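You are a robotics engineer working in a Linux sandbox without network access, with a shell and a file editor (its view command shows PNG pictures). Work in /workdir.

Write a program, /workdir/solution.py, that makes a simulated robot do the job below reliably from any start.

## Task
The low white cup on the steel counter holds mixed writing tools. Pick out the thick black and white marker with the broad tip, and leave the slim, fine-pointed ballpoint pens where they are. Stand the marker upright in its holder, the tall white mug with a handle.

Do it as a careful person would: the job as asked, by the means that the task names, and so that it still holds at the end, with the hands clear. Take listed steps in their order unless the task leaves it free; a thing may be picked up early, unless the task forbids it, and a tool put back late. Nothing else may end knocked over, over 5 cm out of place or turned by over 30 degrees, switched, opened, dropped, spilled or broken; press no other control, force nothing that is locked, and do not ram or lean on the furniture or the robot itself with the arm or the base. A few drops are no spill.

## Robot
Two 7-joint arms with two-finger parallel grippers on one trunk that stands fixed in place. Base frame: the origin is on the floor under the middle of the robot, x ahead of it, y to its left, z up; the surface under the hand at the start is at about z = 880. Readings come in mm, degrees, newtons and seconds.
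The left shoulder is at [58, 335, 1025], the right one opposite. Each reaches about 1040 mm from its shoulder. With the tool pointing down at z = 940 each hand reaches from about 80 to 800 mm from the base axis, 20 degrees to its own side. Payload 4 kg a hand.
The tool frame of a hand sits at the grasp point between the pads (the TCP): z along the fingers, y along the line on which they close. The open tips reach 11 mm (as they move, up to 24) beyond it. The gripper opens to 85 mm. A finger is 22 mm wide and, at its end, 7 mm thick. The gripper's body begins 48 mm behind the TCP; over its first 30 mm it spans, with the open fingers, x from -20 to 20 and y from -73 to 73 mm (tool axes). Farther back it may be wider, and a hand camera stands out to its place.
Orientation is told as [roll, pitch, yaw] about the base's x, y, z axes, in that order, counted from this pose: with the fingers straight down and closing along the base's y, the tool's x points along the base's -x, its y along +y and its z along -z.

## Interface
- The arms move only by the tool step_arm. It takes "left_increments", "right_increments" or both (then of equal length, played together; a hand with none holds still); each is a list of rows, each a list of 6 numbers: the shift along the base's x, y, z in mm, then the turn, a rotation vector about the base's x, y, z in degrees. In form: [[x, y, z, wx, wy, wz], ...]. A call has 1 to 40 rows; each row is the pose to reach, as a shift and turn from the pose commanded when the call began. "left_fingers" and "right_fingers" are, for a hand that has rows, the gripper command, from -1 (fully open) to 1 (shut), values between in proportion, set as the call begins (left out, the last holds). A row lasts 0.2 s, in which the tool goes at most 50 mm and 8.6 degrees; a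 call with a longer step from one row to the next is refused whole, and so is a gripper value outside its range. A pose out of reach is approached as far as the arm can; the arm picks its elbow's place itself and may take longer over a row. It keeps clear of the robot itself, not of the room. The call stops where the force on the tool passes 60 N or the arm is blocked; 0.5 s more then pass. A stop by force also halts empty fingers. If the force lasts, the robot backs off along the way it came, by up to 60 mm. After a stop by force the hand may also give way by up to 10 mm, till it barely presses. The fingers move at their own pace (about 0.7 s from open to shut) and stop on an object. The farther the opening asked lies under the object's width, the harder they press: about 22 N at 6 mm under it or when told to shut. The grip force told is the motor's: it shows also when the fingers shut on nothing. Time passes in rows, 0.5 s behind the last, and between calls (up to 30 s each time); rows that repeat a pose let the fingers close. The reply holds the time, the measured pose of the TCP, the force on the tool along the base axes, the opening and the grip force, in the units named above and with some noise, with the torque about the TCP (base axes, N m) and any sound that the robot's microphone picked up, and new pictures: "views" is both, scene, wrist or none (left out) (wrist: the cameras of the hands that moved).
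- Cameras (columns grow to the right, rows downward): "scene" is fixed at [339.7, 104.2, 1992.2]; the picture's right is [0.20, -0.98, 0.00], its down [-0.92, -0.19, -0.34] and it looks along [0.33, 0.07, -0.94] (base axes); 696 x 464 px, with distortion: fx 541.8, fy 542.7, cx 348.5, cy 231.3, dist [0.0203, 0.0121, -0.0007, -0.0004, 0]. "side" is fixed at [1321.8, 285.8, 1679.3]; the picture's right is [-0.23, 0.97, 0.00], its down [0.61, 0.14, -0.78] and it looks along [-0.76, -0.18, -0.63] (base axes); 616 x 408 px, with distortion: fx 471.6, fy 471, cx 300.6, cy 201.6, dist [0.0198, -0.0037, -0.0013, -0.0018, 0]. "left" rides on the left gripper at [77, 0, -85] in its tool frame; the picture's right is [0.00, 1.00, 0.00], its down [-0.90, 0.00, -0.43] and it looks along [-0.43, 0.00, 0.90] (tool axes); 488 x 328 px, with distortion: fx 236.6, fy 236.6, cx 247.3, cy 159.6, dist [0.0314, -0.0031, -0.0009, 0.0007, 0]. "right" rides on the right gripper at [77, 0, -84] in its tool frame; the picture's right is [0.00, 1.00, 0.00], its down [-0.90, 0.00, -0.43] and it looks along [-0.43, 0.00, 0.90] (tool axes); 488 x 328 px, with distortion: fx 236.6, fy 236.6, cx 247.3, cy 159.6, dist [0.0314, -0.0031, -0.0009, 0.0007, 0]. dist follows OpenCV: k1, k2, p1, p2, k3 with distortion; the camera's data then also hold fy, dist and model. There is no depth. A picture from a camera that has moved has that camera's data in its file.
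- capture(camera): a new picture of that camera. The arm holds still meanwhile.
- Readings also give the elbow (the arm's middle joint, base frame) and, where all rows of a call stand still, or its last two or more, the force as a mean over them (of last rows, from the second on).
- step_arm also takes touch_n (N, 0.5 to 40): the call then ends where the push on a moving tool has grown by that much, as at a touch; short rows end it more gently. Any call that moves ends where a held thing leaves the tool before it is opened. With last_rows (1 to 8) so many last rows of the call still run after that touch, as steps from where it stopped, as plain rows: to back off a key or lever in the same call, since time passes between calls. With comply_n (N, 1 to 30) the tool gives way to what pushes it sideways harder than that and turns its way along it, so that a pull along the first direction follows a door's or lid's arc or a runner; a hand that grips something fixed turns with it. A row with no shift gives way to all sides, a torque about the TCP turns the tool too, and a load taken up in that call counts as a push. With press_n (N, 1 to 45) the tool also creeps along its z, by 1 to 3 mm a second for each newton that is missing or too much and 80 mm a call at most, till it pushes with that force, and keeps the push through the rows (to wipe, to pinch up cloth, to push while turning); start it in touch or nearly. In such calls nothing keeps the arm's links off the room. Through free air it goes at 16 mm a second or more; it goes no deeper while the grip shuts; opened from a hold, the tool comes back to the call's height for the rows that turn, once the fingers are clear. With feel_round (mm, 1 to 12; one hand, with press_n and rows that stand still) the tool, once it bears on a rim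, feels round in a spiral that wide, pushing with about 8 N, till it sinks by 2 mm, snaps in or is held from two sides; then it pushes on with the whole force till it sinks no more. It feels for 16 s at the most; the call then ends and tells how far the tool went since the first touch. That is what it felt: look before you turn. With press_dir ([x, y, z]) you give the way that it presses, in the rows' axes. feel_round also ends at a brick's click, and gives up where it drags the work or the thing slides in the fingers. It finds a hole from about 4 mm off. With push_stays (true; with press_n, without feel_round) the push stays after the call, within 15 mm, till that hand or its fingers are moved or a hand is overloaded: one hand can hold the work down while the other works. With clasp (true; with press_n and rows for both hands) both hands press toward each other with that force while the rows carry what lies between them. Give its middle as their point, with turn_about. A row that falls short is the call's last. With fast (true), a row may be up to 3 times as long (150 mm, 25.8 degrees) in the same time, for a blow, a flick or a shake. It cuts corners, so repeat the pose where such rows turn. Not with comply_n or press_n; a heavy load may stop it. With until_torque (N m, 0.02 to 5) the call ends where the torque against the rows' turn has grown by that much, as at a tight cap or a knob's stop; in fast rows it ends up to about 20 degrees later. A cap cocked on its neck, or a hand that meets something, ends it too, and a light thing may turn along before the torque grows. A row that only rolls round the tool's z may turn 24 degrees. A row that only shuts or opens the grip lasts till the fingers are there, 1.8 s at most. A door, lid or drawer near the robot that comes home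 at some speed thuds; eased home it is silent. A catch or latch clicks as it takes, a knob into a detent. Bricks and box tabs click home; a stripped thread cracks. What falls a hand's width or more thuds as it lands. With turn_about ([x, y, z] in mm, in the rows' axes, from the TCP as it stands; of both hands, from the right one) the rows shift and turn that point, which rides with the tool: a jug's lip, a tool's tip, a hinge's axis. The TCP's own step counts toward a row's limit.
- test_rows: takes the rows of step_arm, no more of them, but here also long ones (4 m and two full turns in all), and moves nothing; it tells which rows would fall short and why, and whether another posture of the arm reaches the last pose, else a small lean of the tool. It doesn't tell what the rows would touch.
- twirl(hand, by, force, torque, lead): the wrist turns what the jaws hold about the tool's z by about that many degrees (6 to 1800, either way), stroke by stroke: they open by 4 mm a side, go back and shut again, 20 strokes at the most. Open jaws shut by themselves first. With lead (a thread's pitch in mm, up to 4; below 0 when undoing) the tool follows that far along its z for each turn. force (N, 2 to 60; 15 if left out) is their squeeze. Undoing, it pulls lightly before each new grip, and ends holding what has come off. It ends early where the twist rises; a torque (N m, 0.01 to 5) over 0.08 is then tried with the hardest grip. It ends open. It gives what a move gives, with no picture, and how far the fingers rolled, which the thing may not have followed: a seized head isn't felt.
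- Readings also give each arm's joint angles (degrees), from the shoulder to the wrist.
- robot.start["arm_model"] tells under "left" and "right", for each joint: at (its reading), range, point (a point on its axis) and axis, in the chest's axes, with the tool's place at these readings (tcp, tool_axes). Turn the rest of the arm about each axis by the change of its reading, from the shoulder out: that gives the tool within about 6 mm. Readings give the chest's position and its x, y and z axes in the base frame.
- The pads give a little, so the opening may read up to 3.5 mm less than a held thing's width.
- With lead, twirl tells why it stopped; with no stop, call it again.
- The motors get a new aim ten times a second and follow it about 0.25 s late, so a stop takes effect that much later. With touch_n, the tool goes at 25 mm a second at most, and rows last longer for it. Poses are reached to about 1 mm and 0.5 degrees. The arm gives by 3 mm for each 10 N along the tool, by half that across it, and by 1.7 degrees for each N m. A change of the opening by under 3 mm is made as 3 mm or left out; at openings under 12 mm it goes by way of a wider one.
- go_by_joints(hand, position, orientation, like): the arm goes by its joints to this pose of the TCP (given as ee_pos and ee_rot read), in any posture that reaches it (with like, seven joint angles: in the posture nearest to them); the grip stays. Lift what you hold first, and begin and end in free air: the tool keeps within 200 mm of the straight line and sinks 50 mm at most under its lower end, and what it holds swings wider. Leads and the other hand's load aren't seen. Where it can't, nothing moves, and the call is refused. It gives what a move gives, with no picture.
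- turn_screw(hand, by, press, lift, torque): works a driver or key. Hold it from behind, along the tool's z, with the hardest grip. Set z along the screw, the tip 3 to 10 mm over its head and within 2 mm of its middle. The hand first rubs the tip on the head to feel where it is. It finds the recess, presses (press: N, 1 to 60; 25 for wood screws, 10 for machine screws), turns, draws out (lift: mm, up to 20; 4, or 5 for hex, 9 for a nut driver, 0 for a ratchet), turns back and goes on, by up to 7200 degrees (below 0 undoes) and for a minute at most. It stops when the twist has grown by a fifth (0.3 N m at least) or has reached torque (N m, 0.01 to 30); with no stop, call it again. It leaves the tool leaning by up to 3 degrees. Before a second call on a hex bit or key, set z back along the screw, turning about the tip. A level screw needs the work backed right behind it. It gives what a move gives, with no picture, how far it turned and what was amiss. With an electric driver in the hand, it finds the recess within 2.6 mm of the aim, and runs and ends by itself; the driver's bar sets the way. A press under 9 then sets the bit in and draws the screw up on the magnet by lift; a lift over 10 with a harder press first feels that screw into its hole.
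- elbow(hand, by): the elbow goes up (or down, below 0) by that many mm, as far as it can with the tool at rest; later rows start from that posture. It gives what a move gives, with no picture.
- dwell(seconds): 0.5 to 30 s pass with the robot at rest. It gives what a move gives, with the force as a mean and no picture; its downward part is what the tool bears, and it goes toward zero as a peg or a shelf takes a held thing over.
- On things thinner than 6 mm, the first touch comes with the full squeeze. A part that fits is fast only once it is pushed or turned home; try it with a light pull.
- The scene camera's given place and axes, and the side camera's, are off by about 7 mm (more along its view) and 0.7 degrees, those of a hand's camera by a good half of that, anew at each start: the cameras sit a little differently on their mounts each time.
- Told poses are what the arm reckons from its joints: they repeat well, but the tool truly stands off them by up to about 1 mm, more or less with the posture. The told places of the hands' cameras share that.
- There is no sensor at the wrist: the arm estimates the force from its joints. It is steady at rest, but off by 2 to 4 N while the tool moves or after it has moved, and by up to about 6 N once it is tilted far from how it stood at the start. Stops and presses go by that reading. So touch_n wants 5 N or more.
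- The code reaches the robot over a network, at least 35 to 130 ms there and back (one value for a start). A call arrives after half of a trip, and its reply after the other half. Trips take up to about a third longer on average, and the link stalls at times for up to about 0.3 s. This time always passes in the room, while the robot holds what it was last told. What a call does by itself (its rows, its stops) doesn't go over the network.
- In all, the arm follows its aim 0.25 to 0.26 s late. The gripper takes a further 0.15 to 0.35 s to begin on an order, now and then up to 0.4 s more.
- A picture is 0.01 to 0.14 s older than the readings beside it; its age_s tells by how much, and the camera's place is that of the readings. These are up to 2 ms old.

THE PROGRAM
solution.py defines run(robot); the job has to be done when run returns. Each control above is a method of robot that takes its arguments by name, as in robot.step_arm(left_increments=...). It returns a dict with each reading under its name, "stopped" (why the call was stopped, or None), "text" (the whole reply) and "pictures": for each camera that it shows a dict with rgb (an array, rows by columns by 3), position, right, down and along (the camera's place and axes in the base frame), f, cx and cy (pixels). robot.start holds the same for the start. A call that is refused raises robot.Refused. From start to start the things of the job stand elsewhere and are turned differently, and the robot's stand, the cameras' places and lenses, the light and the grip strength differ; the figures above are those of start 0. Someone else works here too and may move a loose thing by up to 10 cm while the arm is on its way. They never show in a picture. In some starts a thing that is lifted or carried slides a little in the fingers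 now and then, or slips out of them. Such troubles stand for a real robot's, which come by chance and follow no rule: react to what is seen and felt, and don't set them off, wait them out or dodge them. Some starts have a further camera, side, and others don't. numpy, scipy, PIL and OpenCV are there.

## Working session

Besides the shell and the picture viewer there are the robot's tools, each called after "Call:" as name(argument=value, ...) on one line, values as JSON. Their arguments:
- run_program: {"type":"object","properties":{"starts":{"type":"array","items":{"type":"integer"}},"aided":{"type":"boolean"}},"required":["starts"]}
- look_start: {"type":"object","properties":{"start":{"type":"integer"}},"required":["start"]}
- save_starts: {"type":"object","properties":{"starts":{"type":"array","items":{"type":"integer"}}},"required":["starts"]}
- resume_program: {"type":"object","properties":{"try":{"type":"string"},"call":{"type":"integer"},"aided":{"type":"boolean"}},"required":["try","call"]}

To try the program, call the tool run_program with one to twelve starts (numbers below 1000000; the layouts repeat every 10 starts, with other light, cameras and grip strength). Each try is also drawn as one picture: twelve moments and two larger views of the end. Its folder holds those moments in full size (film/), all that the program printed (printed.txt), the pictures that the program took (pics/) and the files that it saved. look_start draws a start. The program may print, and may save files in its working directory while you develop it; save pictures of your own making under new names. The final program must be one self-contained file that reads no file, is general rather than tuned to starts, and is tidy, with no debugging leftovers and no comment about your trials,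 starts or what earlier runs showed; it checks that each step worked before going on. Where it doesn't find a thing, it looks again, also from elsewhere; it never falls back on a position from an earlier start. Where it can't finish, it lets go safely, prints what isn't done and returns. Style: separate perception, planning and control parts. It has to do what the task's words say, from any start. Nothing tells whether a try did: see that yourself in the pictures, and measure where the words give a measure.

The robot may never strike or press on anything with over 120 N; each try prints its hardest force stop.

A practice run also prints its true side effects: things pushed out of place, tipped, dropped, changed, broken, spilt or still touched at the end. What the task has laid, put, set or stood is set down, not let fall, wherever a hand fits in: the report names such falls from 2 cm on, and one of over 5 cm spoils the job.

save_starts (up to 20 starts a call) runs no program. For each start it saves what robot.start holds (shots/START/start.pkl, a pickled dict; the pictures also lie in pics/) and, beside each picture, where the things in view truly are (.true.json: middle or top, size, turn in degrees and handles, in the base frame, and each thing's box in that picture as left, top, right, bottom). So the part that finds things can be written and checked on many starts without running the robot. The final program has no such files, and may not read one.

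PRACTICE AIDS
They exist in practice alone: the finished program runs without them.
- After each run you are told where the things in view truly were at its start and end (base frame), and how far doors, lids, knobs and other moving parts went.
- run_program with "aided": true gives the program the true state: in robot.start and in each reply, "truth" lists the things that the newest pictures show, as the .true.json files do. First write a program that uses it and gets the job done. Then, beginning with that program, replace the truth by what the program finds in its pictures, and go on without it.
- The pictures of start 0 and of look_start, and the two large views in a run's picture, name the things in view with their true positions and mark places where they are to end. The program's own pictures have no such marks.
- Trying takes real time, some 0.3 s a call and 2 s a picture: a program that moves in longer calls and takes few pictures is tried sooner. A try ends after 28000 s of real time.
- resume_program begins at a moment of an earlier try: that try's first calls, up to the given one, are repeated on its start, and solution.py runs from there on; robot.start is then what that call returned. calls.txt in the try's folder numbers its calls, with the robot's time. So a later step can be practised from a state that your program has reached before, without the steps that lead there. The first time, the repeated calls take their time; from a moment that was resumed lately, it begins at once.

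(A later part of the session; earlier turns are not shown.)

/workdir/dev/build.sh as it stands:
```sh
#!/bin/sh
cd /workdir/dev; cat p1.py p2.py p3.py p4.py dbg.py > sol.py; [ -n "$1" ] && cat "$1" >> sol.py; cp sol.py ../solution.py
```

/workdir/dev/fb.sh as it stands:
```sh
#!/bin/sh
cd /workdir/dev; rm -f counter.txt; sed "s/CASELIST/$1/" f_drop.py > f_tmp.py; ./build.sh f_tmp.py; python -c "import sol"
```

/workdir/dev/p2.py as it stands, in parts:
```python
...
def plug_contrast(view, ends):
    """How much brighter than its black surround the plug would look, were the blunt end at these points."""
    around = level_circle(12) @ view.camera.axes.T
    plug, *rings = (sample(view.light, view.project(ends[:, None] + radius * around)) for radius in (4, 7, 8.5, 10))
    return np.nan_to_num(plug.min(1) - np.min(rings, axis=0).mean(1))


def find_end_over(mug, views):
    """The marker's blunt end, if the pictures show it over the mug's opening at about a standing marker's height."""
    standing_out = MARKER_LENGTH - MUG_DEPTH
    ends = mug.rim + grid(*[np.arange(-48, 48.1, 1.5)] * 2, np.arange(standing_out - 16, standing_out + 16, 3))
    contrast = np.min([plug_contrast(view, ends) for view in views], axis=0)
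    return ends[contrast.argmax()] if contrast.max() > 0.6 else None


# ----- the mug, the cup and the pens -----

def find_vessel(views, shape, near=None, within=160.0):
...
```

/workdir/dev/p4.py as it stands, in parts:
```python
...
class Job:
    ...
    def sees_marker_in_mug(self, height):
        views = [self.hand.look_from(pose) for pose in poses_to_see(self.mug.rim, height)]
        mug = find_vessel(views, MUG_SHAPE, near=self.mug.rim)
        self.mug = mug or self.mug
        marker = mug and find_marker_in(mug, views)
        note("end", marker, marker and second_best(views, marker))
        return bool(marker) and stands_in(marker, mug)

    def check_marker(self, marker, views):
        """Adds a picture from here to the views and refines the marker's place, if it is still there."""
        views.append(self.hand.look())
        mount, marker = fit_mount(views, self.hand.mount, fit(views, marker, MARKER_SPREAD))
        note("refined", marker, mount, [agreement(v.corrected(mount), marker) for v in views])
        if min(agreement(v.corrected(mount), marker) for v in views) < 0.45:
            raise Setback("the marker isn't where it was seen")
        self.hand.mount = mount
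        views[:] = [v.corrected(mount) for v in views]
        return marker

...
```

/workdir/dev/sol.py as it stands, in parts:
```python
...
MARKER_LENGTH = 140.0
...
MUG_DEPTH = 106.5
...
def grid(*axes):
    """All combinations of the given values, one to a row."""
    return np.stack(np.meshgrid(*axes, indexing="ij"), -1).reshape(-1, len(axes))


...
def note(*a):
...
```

```bash
cd /workdir/dev && cat p1.py p3.py
```

```text
"""Takes the marker out of the cup of pens and stands it in the mug.

Lengths are in mm and angles in degrees. Places are in the base frame unless told otherwise.
"""
import copy
import itertools
from dataclasses import dataclass

import cv2
import numpy as np
from scipy.optimize import least_squares
from scipy.signal import fftconvolve
from scipy.spatial.transform import Rotation

UP = np.array([0.0, 0.0, 1.0])
COUNTER_Z = 880.0
WORK_AREA = np.array([[300.0, -640.0], [1060.0, 520.0]])

# The marker by distance from its blunt end: white plug, black cap, white barrel, black grip, tip.
MARKER_LENGTH = 140.0
CAP, BARREL, GRIP = (3.0, 24.0), (24.0, 91.0), (91.0, 126.0)
PLUG_RADIUS, CAP_RADIUS, BARREL_RADIUS, GRIP_RADIUS = 5.8, 8.5, 7.7, 8.4

# Outer and inner radius of the rim, and its height over the counter.
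MUG_SHAPE = (42.0, 37.7, 112.5)
CUP_SHAPE = (47.4, 43.1, 57.5)
MUG_DEPTH = 106.5

# Straight edges of a wide open pad in the tool frame, y counted outward from half the opening.
PAD_EDGES = np.array([[(11.9, 1.6, -23.0), (11.9, 1.6, 2.0)],
                      [(11.9, 6.7, -23.0), (11.9, 6.7, 2.0)],
                      [(-10.3, 0.3, -23.0), (-10.3, 0.3, 4.0)],
                      [(-7.0, 0.3, 11.0), (7.0, 0.3, 11.0)],
                      [(11.9, 2.6, 7.5), (11.9, 5.8, 7.5)]])
# How far a hand camera usually sits off its told place (three shifts, three turns).
MOUNT_SPREAD = np.array([2.5, 2.5, 4.5, 0.3, 0.3, 0.3])
# How far a guess at the marker usually is off (three shifts, two turns).
MARKER_SPREAD = np.array([10.0, 10.0, 10.0, 8.0, 8.0])


# ================================ Geometry ================================

def dot(a, b):
    return np.sum(a * b, axis=-1, keepdims=True)


def unit(v):
    v = np.asarray(v, float)
    return v / np.maximum(np.sqrt(dot(v, v)), 1e-9)


def across(v, axis):
    """The part of v at right angles to a unit axis."""
    return v - dot(v, axis) * axis


def turn(degrees):
    return Rotation.from_rotvec(degrees, degrees=True).as_matrix()


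def angle_between(a, b):
    return np.degrees(np.arccos(np.clip(dot(unit(a), unit(b))[..., 0], -1, 1)))


def grid(*axes):
    """All combinations of the given values, one to a row."""
    return np.stack(np.meshgrid(*axes, indexing="ij"), -1).reshape(-1, len(axes))


@dataclass
class Pose:
    """A place, and a rotation matrix whose columns are the axes there."""
    at: np.ndarray
    axes: np.ndarray

    def shifted(self, by):
        return Pose(self.at + by, self.axes)

    def to_base(self, points):
        return self.at + points @ self.axes.T

    def to_local(self, points):
        return (points - self.at) @ self.axes


@dataclass
class Marker:
    """The blunt end and the unit axis from the tip to that end; both may hold many guesses at once."""
    end: np.ndarray
    axis: np.ndarray

    def __getitem__(self, index):
        return Marker(self.end[index], self.axis[index])

    def point(self, from_end):
        return self.end - from_end * self.axis

    def changed(self, by):
        """Shifted by by[:3] and swung about its middle by the two angles by[3:]."""
        first = unit(across(np.eye(3)[np.argmin(np.abs(self.axis))], self.axis))
        axis = unit(self.axis + np.radians(by[3]) * first + np.radians(by[4]) * np.cross(self.axis, first))
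        return Marker(self.point(MARKER_LENGTH / 2) + by[:3] + axis * MARKER_LENGTH / 2, axis)

    def to_base(self, pose):
        return Marker(pose.to_base(self.end), self.axis @ pose.axes.T)

    def to_local(self, pose):
        return Marker(pose.to_local(self.end), self.axis @ pose.axes)

    def edges(self, view):
        """Its outline and the borders of its colours as a camera sees them."""
        end, axis, eye = self.end[..., None, :], self.axis[..., None, :], view.camera.at
        radial = across(eye - end, axis) + 1e-6 * across(view.camera.axes[:, 1], axis)
        toward, aside = unit(radial), np.cross(axis, unit(radial))
        eye_off, eye_beyond = np.sqrt(dot(radial, radial)), dot(eye - end, axis)

        def circle(count, span):
            phi = np.radians((np.arange(count)[:, None] + 0.5) * span / count - span / 2)
            around = (np.cos(phi) * aside - np.sin(phi) * toward) * np.radians(span / count)
            return np.cos(phi) * toward + np.sin(phi) * aside, around

        def past_cap(points):
            """Whether the line of sight to points further down the marker misses the cap."""
            share = (eye_beyond + CAP[0]) / np.maximum(dot(eye - points, axis), 1e-6)
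            offset = across(eye + share * (points - eye) - end, axis)
            return (eye_beyond < 0) | (dot(offset, offset) > CAP_RADIUS ** 2)

        pieces = []
        for part, radius, dark in ((CAP, CAP_RADIUS, True), (BARREL, BARREL_RADIUS, False), (GRIP, GRIP_RADIUS, True)):
            s = np.linspace(part[0] + 3, part[1] - 3, 7)[:, None]
            grazing = np.minimum(radius / eye_off, 1)
            for side in (-1, 1):
                out = grazing * toward + side * np.sqrt(1 - grazing ** 2) * aside
                points = end - s * axis + radius * out
                seen = (eye_off > radius + 1) & (past_cap(points) | (part == CAP))
                pieces.append((points, (s[1] - s[0]) * axis, out if dark else -out, 1 if dark else 0.3, seen))
        out, around = circle(5, 110)
        for s, radius, white in ((CAP[1], CAP_RADIUS, -1), (GRIP[0], GRIP_RADIUS, 1), (GRIP[1], GRIP_RADIUS, -1)):
            points = end - s * axis + radius * out
            seen = (dot(out, eye - points) > 1) & (past_cap(points) | (s == CAP[1]))
            pieces.append((points, radius * around, white * axis, 1, seen))
        out, around = circle(12, 360)
        points = end - CAP[0] * (1 + dot(out, toward) * np.minimum(eye_off / PLUG_RADIUS, 1)) / 2 * axis + PLUG_RADIUS * out
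        pieces.append((points, PLUG_RADIUS * around, -out, 1, eye_beyond > eye_off))
        points = end - CAP[0] * axis + CAP_RADIUS * out
        pieces.append((points, CAP_RADIUS * around, out, 1, (eye_beyond > 2 * eye_off) & (dot(out, eye - points) < 0)))
        return Edges.joined(pieces)


@dataclass
class Vessel:
    """An upright cup or mug, by the middle of its rim."""
    rim: np.ndarray
    outer: float
    inner: float

    def changed(self, by):
        return Vessel(self.rim + by, self.outer, self.inner)

    def edges(self, view):
        out = level_circle(36)
        around = np.cross(UP, out) * 2 * np.pi / len(out)
        return Edges.joined([(self.rim + self.outer * out, self.outer * around, -out, 1, True),
                             (self.rim + self.inner * out, self.inner * around, out, 1, True)])


def level_circle(count):
    phi = np.arange(count) * 2 * np.pi / count
    return np.stack([np.cos(phi), np.sin(phi), 0 * phi], 1)


def finger_tip(opening):
    """How far the finger tips reach beyond the TCP."""
    return 24.0 - 13.0 * (opening / 85.0) ** 2.5


# =============================== Perception ===============================

def sample(image, uv):
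    """Bilinear values of a one-channel image at pixels uv (..., 2); NaN outside it."""
    flat = np.nan_to_num(uv.reshape(-1, 2), nan=-9.0).astype(np.float32)
    padded = np.pad(flat, ((0, -len(flat) % 1024), (0, 0))).reshape(-1, 1024, 2)
    values = cv2.remap(image, padded, None, cv2.INTER_LINEAR, borderValue=float("nan"))
    return values.ravel()[:len(flat)].reshape(uv.shape[:-1])


class View:
    """A picture of a hand's camera, with the tool's pose and opening at that moment."""

    def __init__(self, picture, tool, opening):
        self.tool, self.opening = tool, opening
        self.told = Pose(np.array(picture["position"], float),
                         np.array([picture[k] for k in ("right", "down", "along")], float).T)
        self.camera = self.told
        self.focal = np.array([picture["f"], picture.get("fy", picture["f"])], float)
        self.centre = np.array([picture["cx"], picture["cy"]], float)
        self.dist = np.array(picture.get("dist", np.zeros(5)), float)
        self.rgb = cv2.GaussianBlur(np.asarray(picture["rgb"], np.float32), (0, 0), 0.7)
        self.grey = self.rgb.mean(2)
        self.light = np.log(self.rgb.max(2) + 10)
        self.free = self._beside_fingers()

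    def _beside_fingers(self):
        free = np.ones(self.grey.shape, np.float32)
        half, tip = self.opening / 2, finger_tip(self.opening)
        knuckle = grid((-19, 20), (half + 2, half + 25), (tip - 38,))
        finger = np.r_[grid((-12, 12), (half, half + 13), (tip, tip - 38)), knuckle]
        link = np.r_[grid((-19, 20), (15, 73), (-55,)), knuckle]
        for part, side in itertools.product((finger, link), (-1, 1)):
            corners = self.project(self.tool.to_base(part * [1, side, 1]))
            cv2.fillConvexPoly(free, cv2.convexHull(np.rint(corners).astype(np.int32)), 0.0)
        return free

    def corrected(self, mount):
        """This view with its camera shifted by mount[:3] and turned by mount[3:], in its own axes."""
        other = copy.copy(self)
        other.camera = Pose(self.told.to_base(mount[:3]), self.told.axes @ turn(mount[3:]))
        return other

    def masked(self):
        """This view with the fingers masked where the corrected camera sees them."""
        other = copy.copy(self)
        other.free = self._beside_fingers()
        return other

    def unmasked(self):
        other = copy.copy(self)
        other.free = np.ones_like(self.free)
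        return other

    def from_tool(self):
        """This view with its camera told in the tool frame, and a margin round the fingers masked too."""
        other = copy.copy(self)
        other.camera = Pose(self.tool.to_local(self.camera.at), self.tool.axes.T @ self.camera.axes)
        other.free = cv2.erode(self.free, np.ones((3, 3)))
        return other

    def project(self, points):
        local = self.camera.to_local(points)
        x, y = np.moveaxis(np.clip(local[..., :2] / np.maximum(local[..., 2:], 1.0), -2.5, 2.5), -1, 0)
        k1, k2, p1, p2, k3 = self.dist
        r2 = np.minimum(x * x + y * y, 2.0)
        gain = 1 + r2 * (k1 + r2 * (k2 + r2 * k3))
        bent = np.stack([x * gain + 2 * p1 * x * y + p2 * (r2 + 2 * x * x),
                         y * gain + p1 * (r2 + 2 * y * y) + 2 * p2 * x * y], -1)
        return self.centre + self.focal * bent

    def rays(self, uv):
        plain = ((np.asarray(uv, float) - self.centre) / self.focal).reshape(-1, 1, 2)
        plain = cv2.undistortPoints(plain, np.eye(3), self.dist).reshape(-1, 2)
        return unit(np.c_[plain, np.ones(len(plain))] @ self.camera.axes.T).reshape(*np.shape(uv)[:-1], 3)

    def on_level(self, uv, z):
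        """Where the rays through pixels meet the level plane at height z."""
        rays = self.rays(uv)
        return self.camera.at + rays * (z - self.camera.at[2]) / np.minimum(rays[..., 2:], -1e-3)

    def shows(self, uv):
        return sample(self.free, uv) > 0.5

    def pixels_per_mm(self, points):
        return self.focal[0] / np.maximum(self.camera.to_local(points)[..., 2], 30.0)


# ----- laying known shapes on a picture's edges -----

@dataclass
class Edges:
    """Points on an outline. Each has the step to the next, the side that is brighter, how surely it is
    (polarity: from 0, either side may be, to 1) and whether the shape itself lets the camera see it."""
    points: np.ndarray
    steps: np.ndarray
    bright: np.ndarray
    polarity: np.ndarray
    seen: np.ndarray

    @staticmethod
    def joined(pieces):
        columns = zip(*(np.broadcast_arrays(*piece) for piece in pieces))
        points, steps, bright, polarity, seen = (np.concatenate(column, axis=-2) for column in columns)
        return Edges(points, steps, bright, polarity[..., 0], seen[..., 0])

    def in_picture(self, view):
        """Pixels, unit normals toward the bright side, and how much each point counts (0: hidden)."""
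        uv = view.project(self.points)
        step = view.project(self.points + 0.1 * self.steps) - uv
        normals = unit(step)[..., ::-1] * [1, -1]
        normals *= np.where(dot(normals, view.project(self.points + self.bright) - uv) < 0, -1, 1)
        pixels_apart = 10 * np.linalg.norm(step, axis=-1)
        return uv, normals, np.minimum(pixels_apart / 2, 1) * (self.seen & view.shows(uv))


def support(view, edges, slack):
    """How strongly the picture speaks for an outline that may be off by about slack mm."""
    uv, normals, counts = edges.in_picture(view)
    step = normals * np.maximum(slack * view.pixels_per_mm(edges.points), 1.2)[..., None]
    rise = np.nan_to_num(sample(view.light, uv + step) - sample(view.light, uv - step))
    liking = np.tanh(rise / 0.4)
    return np.sum(counts * (np.maximum(liking, (2 * edges.polarity - 1) * liking) - 0.3), axis=-1)


def snap(view, edges, reach):
    """The picture's edge within reach pixels of each point: pixels, normals and weights (0: none)."""
    uv, normals, counts = edges.in_picture(view)
    steps = np.arange(-reach - 1.5, reach + 1.51, 0.5)
    lines = uv[:, None] + steps[:, None] * normals[:, None]
    beside = normals[:, None, ::-1] * [1, -1]
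    profile = sum(sample(view.grey, lines + k * beside) for k in (-1, 0, 1)) / 3
    slope = np.nan_to_num(profile[:, 2:] - profile[:, :-2])
    slope = np.maximum(slope, (2 * edges.polarity[:, None] - 1) * slope)
    before, peak, after = slope[:, :-2], slope[:, 1:-1], slope[:, 2:]
    liked = np.where((peak >= before) & (peak > after), peak, 0) * np.exp(-0.7 * (steps[2:-2] / reach) ** 2)
    offsets = steps[2:-2] + 0.25 * np.clip((after - before) / np.maximum(2 * peak - before - after, 1e-6), -1, 1)
    offset = np.take_along_axis(offsets, liked.argmax(1)[:, None], 1)
    return uv + offset * normals, normals, counts * np.clip((liked.max(1) - 1.5) / 6, 0, 1)


def misses(view, edges, snapped):
    """Weighted pixel distances from the model's edges to the picture's."""
    targets, normals, weights = snapped
    return weights * dot(view.project(edges.points) - targets, normals)[:, 0]


def agreement(view, shape):
    """The share of a shape's edges that lie on edges of the picture; low where little of it shows."""
    edges = shape.edges(view)
    uv, _, counts = edges.in_picture(view)
    targets, _, weights = snap(view, edges, 3)
    close = np.linalg.norm(targets - uv, axis=1) < 0.8 + 0.5 * view.pixels_per_mm(edges.points)
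    return np.sum(counts * (close & (weights > 0.2 * counts))) / max(counts.sum(), 20)


def fit(views, shape, spread, reaches=(6, 4, 2.5, 1.5)):
    """Lays a shape on the edges in the pictures; spread tells how freely each of its measures may change."""
    for reach in reaches:
        outlines = [shape.edges(view) for view in views]
        snapped = [snap(view, edges, max(2, round(reach * view.pixels_per_mm(edges.points).mean())))
                   for view, edges in zip(views, outlines)]

        def residuals(by):
            moved = shape.changed(by * spread)
            return np.concatenate([misses(view, moved.edges(view), s) for view, s in zip(views, snapped)] + [0.5 * by])

        by = least_squares(residuals, np.zeros(len(spread)), loss="soft_l1", f_scale=0.5, max_nfev=12).x
        shape = shape.changed(by * spread)
    return shape


# ----- the hand's camera -----

def pad_edges(view):
    pieces = []
    for side, ends in itertools.product((-1, 1), PAD_EDGES):
        a, b = view.tool.to_base((ends + [0, view.opening / 2, 0]) * [1, side, 1])
        count = 2 + round(np.linalg.norm(b - a) / 4.2)
        pieces.append((np.linspace(a, b, count), (b - a) / (count - 1), UP, 0, True))
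    return Edges.joined(pieces)


def guess_mount(view):
    """The camera's shift that best lays the outline of the wide open pads on its picture."""
    shifts = grid(np.arange(-9, 9.1, 0.6), np.arange(-9, 9.1, 0.6), np.arange(-15, 15.1, 3))
    edges = pad_edges(view)
    edges.points = edges.points - (shifts @ view.told.axes.T)[:, None]
    return np.r_[shifts[np.argmax(support(view.corrected(np.zeros(6)).unmasked(), edges, 0.6))], np.zeros(3)]


def fit_mount(views, mount, marker=None):
    """How the camera truly sits on the hand, from the wide open pads and, if given, the marker. Refines both."""
    wide = [view.unmasked() for view in views if view.opening > 80]

    def outlines(mount, marker):
        pairs = [(view.corrected(mount), pad_edges(view)) for view in wide]
        return pairs + [(view, marker.edges(view)) for view in (v.corrected(mount) for v in views) if marker]

    for reach in (4, 3, 2, 2):
        snapped = [snap(view, edges, reach) for view, edges in outlines(mount, marker)]

        def residuals(x):
            pairs = outlines(x[:6], marker and marker.changed(x[6:]))
            parts = [misses(view, edges, s) for (view, edges), s in zip(pairs, snapped)]
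            pads = np.concatenate(parts[:len(wide)]) / len(wide)
            return np.concatenate([pads, *parts[len(wide):], 0.5 * x / np.r_[MOUNT_SPREAD, MARKER_SPREAD]])

        x = least_squares(residuals, np.r_[mount, np.zeros(5)], loss="soft_l1", f_scale=0.5, max_nfev=12).x
        mount, marker = x[:6], marker and marker.changed(x[6:])
    return mount, marker


# ================================ Planning ================================

SHOULDER = np.array([58.0, -335.0, 1025.0])
WRIST_TO_TCP, WRIST_REACH = 309.5, 727.0
TOOL_DOWN, TOOL_Z = np.diag([-1.0, 1.0, -1.0]), np.array([0.0, 0.0, 1.0])
LOOK_TILT = 40.0
SURVEY_Z, TURNING_Z = 1180.0, 1120.0
WIDE_OPENING, PICK_OPENING, NARROW_OPENING, RELEASE_OPENING = 85.0, 38.0, 27.0, 29.0
APPROACH = 70.0
# The fingers shut a little high, so that they lift the marker rather than press it on what lies under it.
LIFT = 1.0
# How high the marker's tip is carried over the mug's rim.
TIP_HEIGHT = 42.0
# Joint angles with the elbow up and every joint far from its limits.
EASY_POSTURE = [-15.0, 25.0, -30.0, 85.0, 20.0, 40.0, -15.0]


def bearing_of(point):
    """The level direction from the working arm's shoulder to a point, as an angle."""
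    return np.degrees(np.arctan2(point[1] - SHOULDER[1], point[0] - SHOULDER[0]))


def level(heading):
    return np.array([np.cos(np.radians(heading)), np.sin(np.radians(heading)), 0.0])


def frame(z, toward_x):
    y = unit(np.cross(z, toward_x))
    return np.stack([np.cross(y, z), y, z], axis=1)


def looking(at, heading):
    """The tool tilted toward a heading, its camera on top."""
    tilt = np.radians(LOOK_TILT)
    return Pose(np.array(at, float), frame(np.sin(tilt) * level(heading) - np.cos(tilt) * UP, UP))


def stretch(pose):
    """How far the wrist is from the shoulder."""
    return np.linalg.norm(pose.at - WRIST_TO_TCP * pose.axes[:, 2] - SHOULDER)


def within_reach(pose):
    """The pose, drawn level toward the shoulder as far as the arm needs."""
    while stretch(pose) > WRIST_REACH - 5:
        pose = pose.shifted(-5 * level(bearing_of(pose.at)))
    return pose


def survey_poses():
    """Overlapping places to look from: along the middle of the counter, then nearer, then farther."""
    lanes = ((570, (-300, -190, -80, 30, 140)), (440, (110, 0, -110, -220, -330, -440)),
             (700, (-440, -330, -220, -110, 0, 110)))
    return [within_reach(looking((x, y, SURVEY_Z), 0)) for x, ys in lanes for y in ys]


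def poses_to_see(target, height):
    """Two poses side by side whose camera has a point in clear view."""
    heading = bearing_of(target) / 2
    middle = within_reach(looking(np.r_[target[:2], height] - 95 * level(heading), heading))
    return [within_reach(middle.shifted(aside * level(heading + 90))) for aside in (55, -55)]


def between(a, b, share):
    rotation = Rotation.from_matrix(b.axes @ a.axes.T).as_rotvec(degrees=True)
    return Pose(a.at + share * (b.at - a.at), turn(share * rotation) @ a.axes)


def tool_boxes(opening):
    """Low and high corners of boxes around fingers, links, body and camera, on the tool's +y side."""
    half, tip = opening / 2, finger_tip(opening)
    return np.array([[(-11, half, tip - 14), (11, half + 8, tip)],
                     [(-12, half, tip - 38), (12, half + 15, tip - 14)],
                     [(-20, half, -48), (20, half + 35, tip - 36)],
                     [(-20, 0, -78), (20, 73, -48)],
                     [(-42, 0, -310), (42, 50, -78)],
                     [(20, 0, -118), (102, 40, -72)]], float)


def clearance(pose, opening, obstacles):
    """The least distance from the hand to any of the points."""
    local = pose.to_local(obstacles)
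    local[:, 1] = np.abs(local[:, 1])
    boxes = tool_boxes(opening)[:, :, None]
    outside = np.maximum(np.maximum(boxes[:, 0] - local, local - boxes[:, 1]), 0)
    return np.sqrt(np.min(np.sum(outside ** 2, axis=-1), initial=1e6))


def lowest(pose, opening):
    """The height of the hand's lowest corner."""
    slope = pose.axes[2] * [1, -np.sign(pose.axes[2, 1]), 1]
    return pose.at[2] + np.min(tool_boxes(opening) * slope, axis=1).sum(1).min()


def raised(pose, height):
    return within_reach(pose.shifted(max(height - pose.at[2], 0) * UP))


def wall_points(vessel):
    heights = np.arange(0, vessel.rim[2] - COUNTER_Z, 12)[:, None, None]
    wall = vessel.rim + vessel.outer * level_circle(60) - heights * UP
    return np.r_[wall.reshape(-1, 3), vessel.rim + vessel.inner * level_circle(60)]


def handle_points(mug):
    """Every place where the mug's handle may be."""
    return np.concatenate([mug.rim + radius * level_circle(60) - drop * UP
                           for radius, drop in ((58, 10), (72, 18), (82, 45))])


def standing(held, tip, heading):
    """The tool pose that holds the marker upright with its tip at a point, the fingers along a heading."""
    axes = frame(UP, level(heading)) @ frame(held.axis, TOOL_Z).T
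    return Pose(tip - axes @ held.point(MARKER_LENGTH), axes)


def set_down_pose(held, mug, heading):
    """The tip on the middle of the mug's floor, or as near over it as the hand's room allows."""
    pose = standing(held, mug.rim - MUG_DEPTH * UP - 2 * level(heading), heading)
    while clearance(pose, RELEASE_OPENING, wall_points(mug)) < 2.5:
        pose = pose.shifted(UP)
    return pose


@dataclass
class Grasp:
    """A way to take the marker, with the camera toward its blunt end. The tool's z is slant off the marker's
    axis and rolled round it from straight above. The two cross at depth beyond the TCP, from_end down the marker.
    A marker that lies flat can be pinched askew, to reach it at all: the pads turn it as they shut."""
    slant: float
    roll: float
    depth: float
    from_end: float
    opening: float = PICK_OPENING
    skew: float = 0.0

    def held(self):
        slant = np.radians(self.slant)
        axis = np.array([np.sin(slant), 0.0, -np.cos(slant)])
        return Marker(self.depth * TOOL_Z + self.from_end * axis, axis)

    def overlap(self):
        """How far the pads' leading corner reaches past the marker's axis."""
        slant = np.radians(self.slant)
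        return (finger_tip(2 * CAP_RADIUS) - self.depth) * np.sin(slant) + 11 * np.cos(slant)

    def pose(self, marker):
        above = unit(across(UP - 0.01 * level(bearing_of(marker.end)), marker.axis))
        outward = turn(self.roll * marker.axis) @ above
        axes = turn(self.skew * UP) @ frame(marker.axis, -outward) @ frame(self.held().axis, TOOL_Z).T
        return Pose(marker.point(self.from_end) - self.depth * axes[:, 2] + LIFT * UP, axes)

    def way_in(self, marker):
        """Above the approach's start, at its start, and at the marker."""
        pose = self.pose(marker)
        start = pose.shifted(-APPROACH * pose.axes[:, 2])
        return raised(start, 1070), start, pose

    def way_out(self, marker):
        """Just off whatever the marker rests on, clear above it, and high enough to turn it."""
        pose = self.pose(marker)
        clear = pose.shifted(30 * marker.axis + (1020 - marker.point(MARKER_LENGTH)[2] - 30 * marker.axis[2]) * UP)
        return pose.shifted(8 * marker.axis + 25 * UP), within_reach(clear), raised(clear, TURNING_Z)


def poses_to_aim(mug):
    """Two poses just short of the mug that have it in view past the fingers, with a held marker well above it."""
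    heading = bearing_of(mug.rim)
    over = mug.rim + (TIP_HEIGHT + MARKER_LENGTH - CAP[1]) * UP
    return [within_reach(looking(over - back * level(heading) + aside * level(heading + 90), heading))
            for back, aside in ((135, 35), (80, -15))]


def ground_under(marker, cup):
    """How low the fingers may go. Outside the cup, the marker may lie on something that isn't known."""
    if cup and np.linalg.norm((marker.point(MARKER_LENGTH / 2) - cup.rim)[:2]) < cup.outer:
        return COUNTER_Z
    return marker.point(CAP[1])[2] - CAP_RADIUS


def ranked_grasps(marker, ground, mug):
    """The grasps that are in reach, stay above the ground and let the marker be stood in the mug; best first."""
    pinches = [(PICK_OPENING, 0), (NARROW_OPENING, 0)]
    if abs(marker.axis[2]) < 0.2:
        pinches += [(PICK_OPENING + abs(skew) / 4, skew) for skew in (-40, -20, 20, 40)]
    rated = []
    for slant, roll, (opening, skew) in itertools.product((40, 50, 60, 70, 80), np.arange(-90, 91, 7.5), pinches):
        grasp = Grasp(slant, roll, 0.0, 24.0 if slant <= 50 else 18.0, opening, skew)
        pose = grasp.pose(marker)
        too_low = ground + 0.5 - min(lowest(pose, opening), lowest(pose, 2 * CAP_RADIUS))
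        grasp.depth = max(too_low, 0) / max(-pose.axes[2, 2], 0.01)
        spare_reach = WRIST_REACH - stretch(grasp.pose(marker))
        if grasp.overlap() < 3 or spare_reach < 0:
            continue
        held = grasp.held()
        hover = held.to_base(set_down_pose(held, mug, 0)).point(MARKER_LENGTH)[2] - (mug.rim[2] - MUG_DEPTH)
        cost = ((slant - 40) / 10 + abs(roll) / 60 + abs(PICK_OPENING - opening) / 5 + abs(skew) / 10
                + max(8 - grasp.overlap(), 0) + hover / 4 + max(25 - spare_reach, 0) / 15)
        if hover < 12:
            rated.append((cost, grasp))
    return [grasp for _, grasp in sorted(rated, key=lambda item: item[0])]


def room_for(grasp, marker, obstacles):
    """The hand's least distance from the obstacles on its way in and out."""
    above, start, pose = grasp.way_in(marker)
    path = [(above, WIDE_OPENING), (start, WIDE_OPENING)]
    path += [(between(pose, start, share), grasp.opening) for share in (0, 0.25, 0.5, 0.75)]
    path += [(between(pose, grasp.way_out(marker)[1], share), grasp.opening) for share in (0.2, 0.4)]
    return min(clearance(*step, obstacles) for step in path)


def plan_grasps(marker, mug, cup, pens):
    """The grasps that keep clear of the mug, the cup and the pens: first with ample room, then with less."""
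    known = np.concatenate([wall_points(mug)] + ([wall_points(cup), pens] if cup else []))
    grasps = ranked_grasps(marker, ground_under(marker, cup), mug)
    with_handle = np.r_[known, handle_points(mug)]
    for obstacles, margin in ((with_handle, 7), (with_handle, 3), (known, 3)):
        yield from (grasp for grasp in grasps if room_for(grasp, marker, obstacles) > margin)


def stands_in(marker, mug):
    low, high = sorted((marker.end, marker.point(MARKER_LENGTH)), key=lambda end: end[2])
    return (np.linalg.norm((low - mug.rim)[:2]) < mug.outer and low[2] < mug.rim[2] - MUG_DEPTH + 20
            and angle_between(high - low, UP) < 35)
```

```bash
cd /workdir/dev && python - <<'E'
import re
s=open('p2.py').read()
old=s[s.index('def find_end_over'):s.index('# ----- the mug, the cup and the pens')]
new='''def find_end_over(mug, views):
    """The marker's blunt end, if the pictures show it over the mug's opening at a standing marker's height."""
    standing_out = MARKER_LENGTH - MUG_DEPTH
    offsets = grid(*[np.arange(-48, 48.1, 1.5)] * 2, np.arange(standing_out - 13, standing_out + 6, 3))
    ends = mug.rim + offsets[np.linalg.norm(offsets[:, :2], axis=1) < 48]
    contrast = np.min([plug_contrast(view, ends) for view in views], axis=0)
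    return ends[contrast.argmax()] if contrast.max() > 0.6 else None


'''
s=s.replace(old,new)
open('p2.py','w').write(s)
s=open('p4.py').read()
old=s[s.index('        marker = mug and find_marker_in(mug, views)'):s.index('    def check_marker')]
new='''        note("end", mug and find_end_over(mug, views))
        return mug is not None and find_end_over(mug, views) is not None

'''
s=s.replace(old,new)
open('p4.py','w').write(s)
E
./build.sh; cat t3.py; cat f_drop.py; cat rep.py
```

```text
from data import *
import sol as S, time
from multiprocessing import Pool
def one(d):
    L=pickle.load(open(d+'/log.pkl','rb'))
    P=[(i,r) for i,r in enumerate(L) if 'right' in r.get('pictures',{}) and i>0]
    v0=mkview(S,P[0][1]); m,_=S.fit_mount([v0],S.guess_mount(v0))
    ids=[i for i,r in P]; out=[]
    inmug=d[-3:] not in ('310','311') and 'Not done' not in open(d+'/printed.txt').read() or d[-3:] in ('203','322')
    ends=[i for i,r in enumerate(L) if r.get('tag')=='end']; mugs=[i for i,r in enumerate(L) if r.get('tag') in('mug',)]
    sets=[('neg',ids[:2])]+[('neg',[i for i in ids if i<=e][-2:]) for e in mugs[:1]]+[('pos' if inmug and e>mugs[-1] else 'neg',[i for i in ids if i<=e][-2:]) for e in ends[:3]]
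    for name,ii in sets:
        vs=[mkview(S,L[i]).corrected(m).masked() for i in ii]; mug=S.find_vessel(vs,S.MUG_SHAPE)
        if mug is None: continue
        E=mug.rim+S.grid(*[np.arange(-48,48.1,1.5)]*2,np.arange(17.5,49.5,3)); c=np.min([S.plug_contrast(v,E) for v in vs],0); e=E[c.argmax()]-mug.rim
        out.append((name,d[-3:],round(float(c.max()),2),round(float(np.hypot(*e[:2]))),float(e[2])))
    return out
if __name__=='__main__':
    R=sum(Pool(2).map(one,sorted(glob.glob('/workdir/runs/00[6789]_start*')+glob.glob('/workdir/runs/01*_start*'))),[])
    pos=sorted([r for r in R if r[0]=='pos'],key=lambda r:r[2]); neg=sorted([r for r in R if r[0]=='neg'],key=lambda r:-r[2])
    print(len(pos),pos[:6],pos[-1]); print('r',min(r[3] for r in pos),max(r[3] for r in pos),'z',min(r[4] for r in pos),max(r[4] for r in pos)); print(len(neg),neg[:6])

# ---- fault injection (development only) ----
def _case():
    import fcntl
    with open("/workdir/dev/counter.txt", "a+") as f:
        fcntl.flock(f, fcntl.LOCK_EX); f.seek(0); n = len(f.read()); f.write("x")
    return n
def _once(cls, name, before=None, after=None):
    real = getattr(cls, name)
    def f(self, *a, **k):
        setattr(cls, name, real)
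        if before: a = before(self, *a) or a
        r = real(self, *a, **k)
        if after: r = after(self, r) or r
        return r
    setattr(cls, name, f)
def _drop(share, low=0):
    def go(self, *a):
        p = between(self.hand.pose, poses_to_aim(self.mug)[1], share).shifted(-low * UP)
        self.hand.go(p); self.hand.set_fingers(40); self.hand.set_fingers(0); note("DROP")
    return lambda: _once(Job, "aim_at_mug", before=go)
def _drop_in_cup(n):
    def arm():
        real = Job.check_grip; count = [0]
        def f(self):
            count[0] += 1
            if count[0] == n: self.hand.set_fingers(36); self.hand.set_fingers(0); note("DROP")
            real(self)
        Job.check_grip = f
    return arm
def _mug_off(name, by):
    def off(self, r): self.mug = self.mug.changed(np.array(by, float))
    return lambda: _once(Job, name, after=off)
def _give_up():
    def no(self): raise Setback("test")
    Job.stand_in_mug = no
def _held(slant, from_end, depth):
    def arm():
        global plan_grasps
        real = plan_grasps
        def planned(marker, mug, cup, pens):
            g = next(real(marker, mug, cup, pens)); obstacles = np.r_[wall_points(cup), pens]
            for d in (0, 7.5, -7.5, 15, -15, 22, -22, 30, -30, 45, -45):
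                h = Grasp(slant, g.roll + d, depth, from_end)
                if clearance(h.pose(marker), PICK_OPENING, obstacles) > 3: yield h
        plan_grasps = planned
        def wrong(self, r): self.held = Grasp(40, 0, 0, 24).held()
        _once(Job, "pick", after=wrong)
    return arm
_CASES = CASELIST
_run2 = run
def run(robot):
    case = _CASES[_case() % len(_CASES)]; print("FAULT", case); eval(case)()
    _run2(robot)
"""python rep.py 006 : one line per run from the logs"""
import sys; sys.path.insert(0,'/workdir/dev')
from data import *
import os,re
for d in sorted(glob.glob(f'/workdir/runs/{sys.argv[1]}_start*'),key=lambda d:int(d.split('start')[1])):
    if not os.path.exists(d+'/log.pkl'): print(d,'no log'); continue
    L=pickle.load(open(d+'/log.pkl','rb')); o=[os.path.basename(d),len(L),f"{L[-1]['clock']:.0f}s"]
    hold=[];mugs=[];mks=[]
    for i,r in enumerate(L):
        t=tmarker(r); m=tmug(r)
        if m is not None and (not mugs or np.linalg.norm(m-mugs[-1][1])>3): mugs.append((i,m[:2].tolist() and m))
        if t: mks.append(t)
        if t and 11<r['right_grip_width']<25 and 'right' in r.get('pictures',{}):
            R=Rotation.from_euler('xyz',r['right_ee_rot'],degrees=True).as_matrix()@DOWN
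            hold.append((i,(np.array(t['centre'])-r['right_ee_pos'])@R))
    if hold: o+=['drift',[(i,(h-hold[0][1]).round().astype(int).tolist()) for i,h in hold if np.linalg.norm(h-hold[0][1])>3]]
    if len(mugs)>1: o+=['MUG MOVED',[(i,m[:2].tolist()) for i,m in mugs]]
    if mks and mugs: o+=['end',(np.array(mks[-1]['centre'])-mugs[-1][1]).astype(int).tolist(),'tilt',mks[-1]['tilt']]
    w=[r['right_grip_width'] for r in L if r['right_grip_force']>5]
    if w: o+=['w',min(w),max(w),'F',max(r['right_grip_force'] for r in L)]
    N=open(d+'/notes.txt').read(); o+=[re.findall(r'roll=\D*\d*\(([-\d.]+)',N),'touch' if re.search(r'down .*stopped',N) else 'NO TOUCH']
    P=open(d+'/printed.txt').read().strip().replace('\n',' | '); o+=['ok' if P.startswith('Done') else P[:400]]
    print(*o)
```

```bash
cd /workdir/dev && sed -i 's/E=mug.rim+S.grid(\*\[np.arange(-48,48.1,1.5)\]\*2,np.arange(17.5,49.5,3));/G=S.grid(*[np.arange(-48,48.1,1.5)]*2,np.arange(20.5,39.5,3)); E=mug.rim+G[np.hypot(G[:,0],G[:,1])<48];/' t3.py && time python t3.py
```

```text
31 [('pos', '321', 0.73, 36, 26.5), ('pos', '322', 0.76, 36, 26.5), ('pos', '208', 0.78, 38, 23.5), ('pos', '321', 0.78, 36, 29.5), ('pos', '321', 0.78, 36, 29.5), ('pos', '322', 0.82, 36, 26.5)] ('pos', '306', 1.06, 36, 26.5)
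r 5 39 z 23.5 32.500000000000114
73 [('neg', '320', 0.51, 36, 38.500000000000114), ('neg', '300', 0.49, 35, 35.5), ('neg', '209', 0.48, 27, 23.5), ('neg', '200', 0.47, 36, 35.500000000000114), ('neg', '100', 0.44, 37, 32.5), ('neg', '310', 0.44, 37, 38.5)]
real	0m26.400s
user	0m41.306s
sys	0m4.617s
```

```bash
cd /workdir/dev && ./fb.sh '["_mug_off(\"pick\",(0,90,0))", "_mug_off(\"aim_at_mug\",(40,0,0))", "_drop_in_cup(1)", "_give_up"]' && echo ok
```

```text
Traceback (most recent call last):
  File "<string>", line 1, in <module>
    import sol
  File "/workdir/dev/sol.py", line 1201
    _CASES = ["_mug_off("pick",(0,90,0))", "_mug_off("aim_at_mug",(40,0,0))", "_drop_in_cup(1)", "_give_up"]
              ^^^^^^^^^^^^^^^
SyntaxError: invalid syntax. Perhaps you forgot a comma?
```

```bash
cd /workdir/dev && cat > fb.sh <<'E'
#!/bin/sh
cd /workdir/dev; rm -f counter.txt
python - "$@" <<'P'
import sys
open('f_tmp.py','w').write(open('f_drop.py').read().replace('CASELIST',repr(sys.argv[1:])))
P
./build.sh f_tmp.py; python -c "import sol"
E
./fb.sh '_mug_off("pick",(0,90,0))' '_mug_off("aim_at_mug",(40,0,0))' '_drop_in_cup(1)' '_give_up' && tail -5 sol.py
```

```text
_CASES = ['_mug_off("pick",(0,90,0))', '_mug_off("aim_at_mug",(40,0,0))', '_drop_in_cup(1)', '_give_up']
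_run2 = run
def run(robot):
    case = _CASES[_case() % len(_CASES)]; print("FAULT", case); eval(case)()
    _run2(robot)
```

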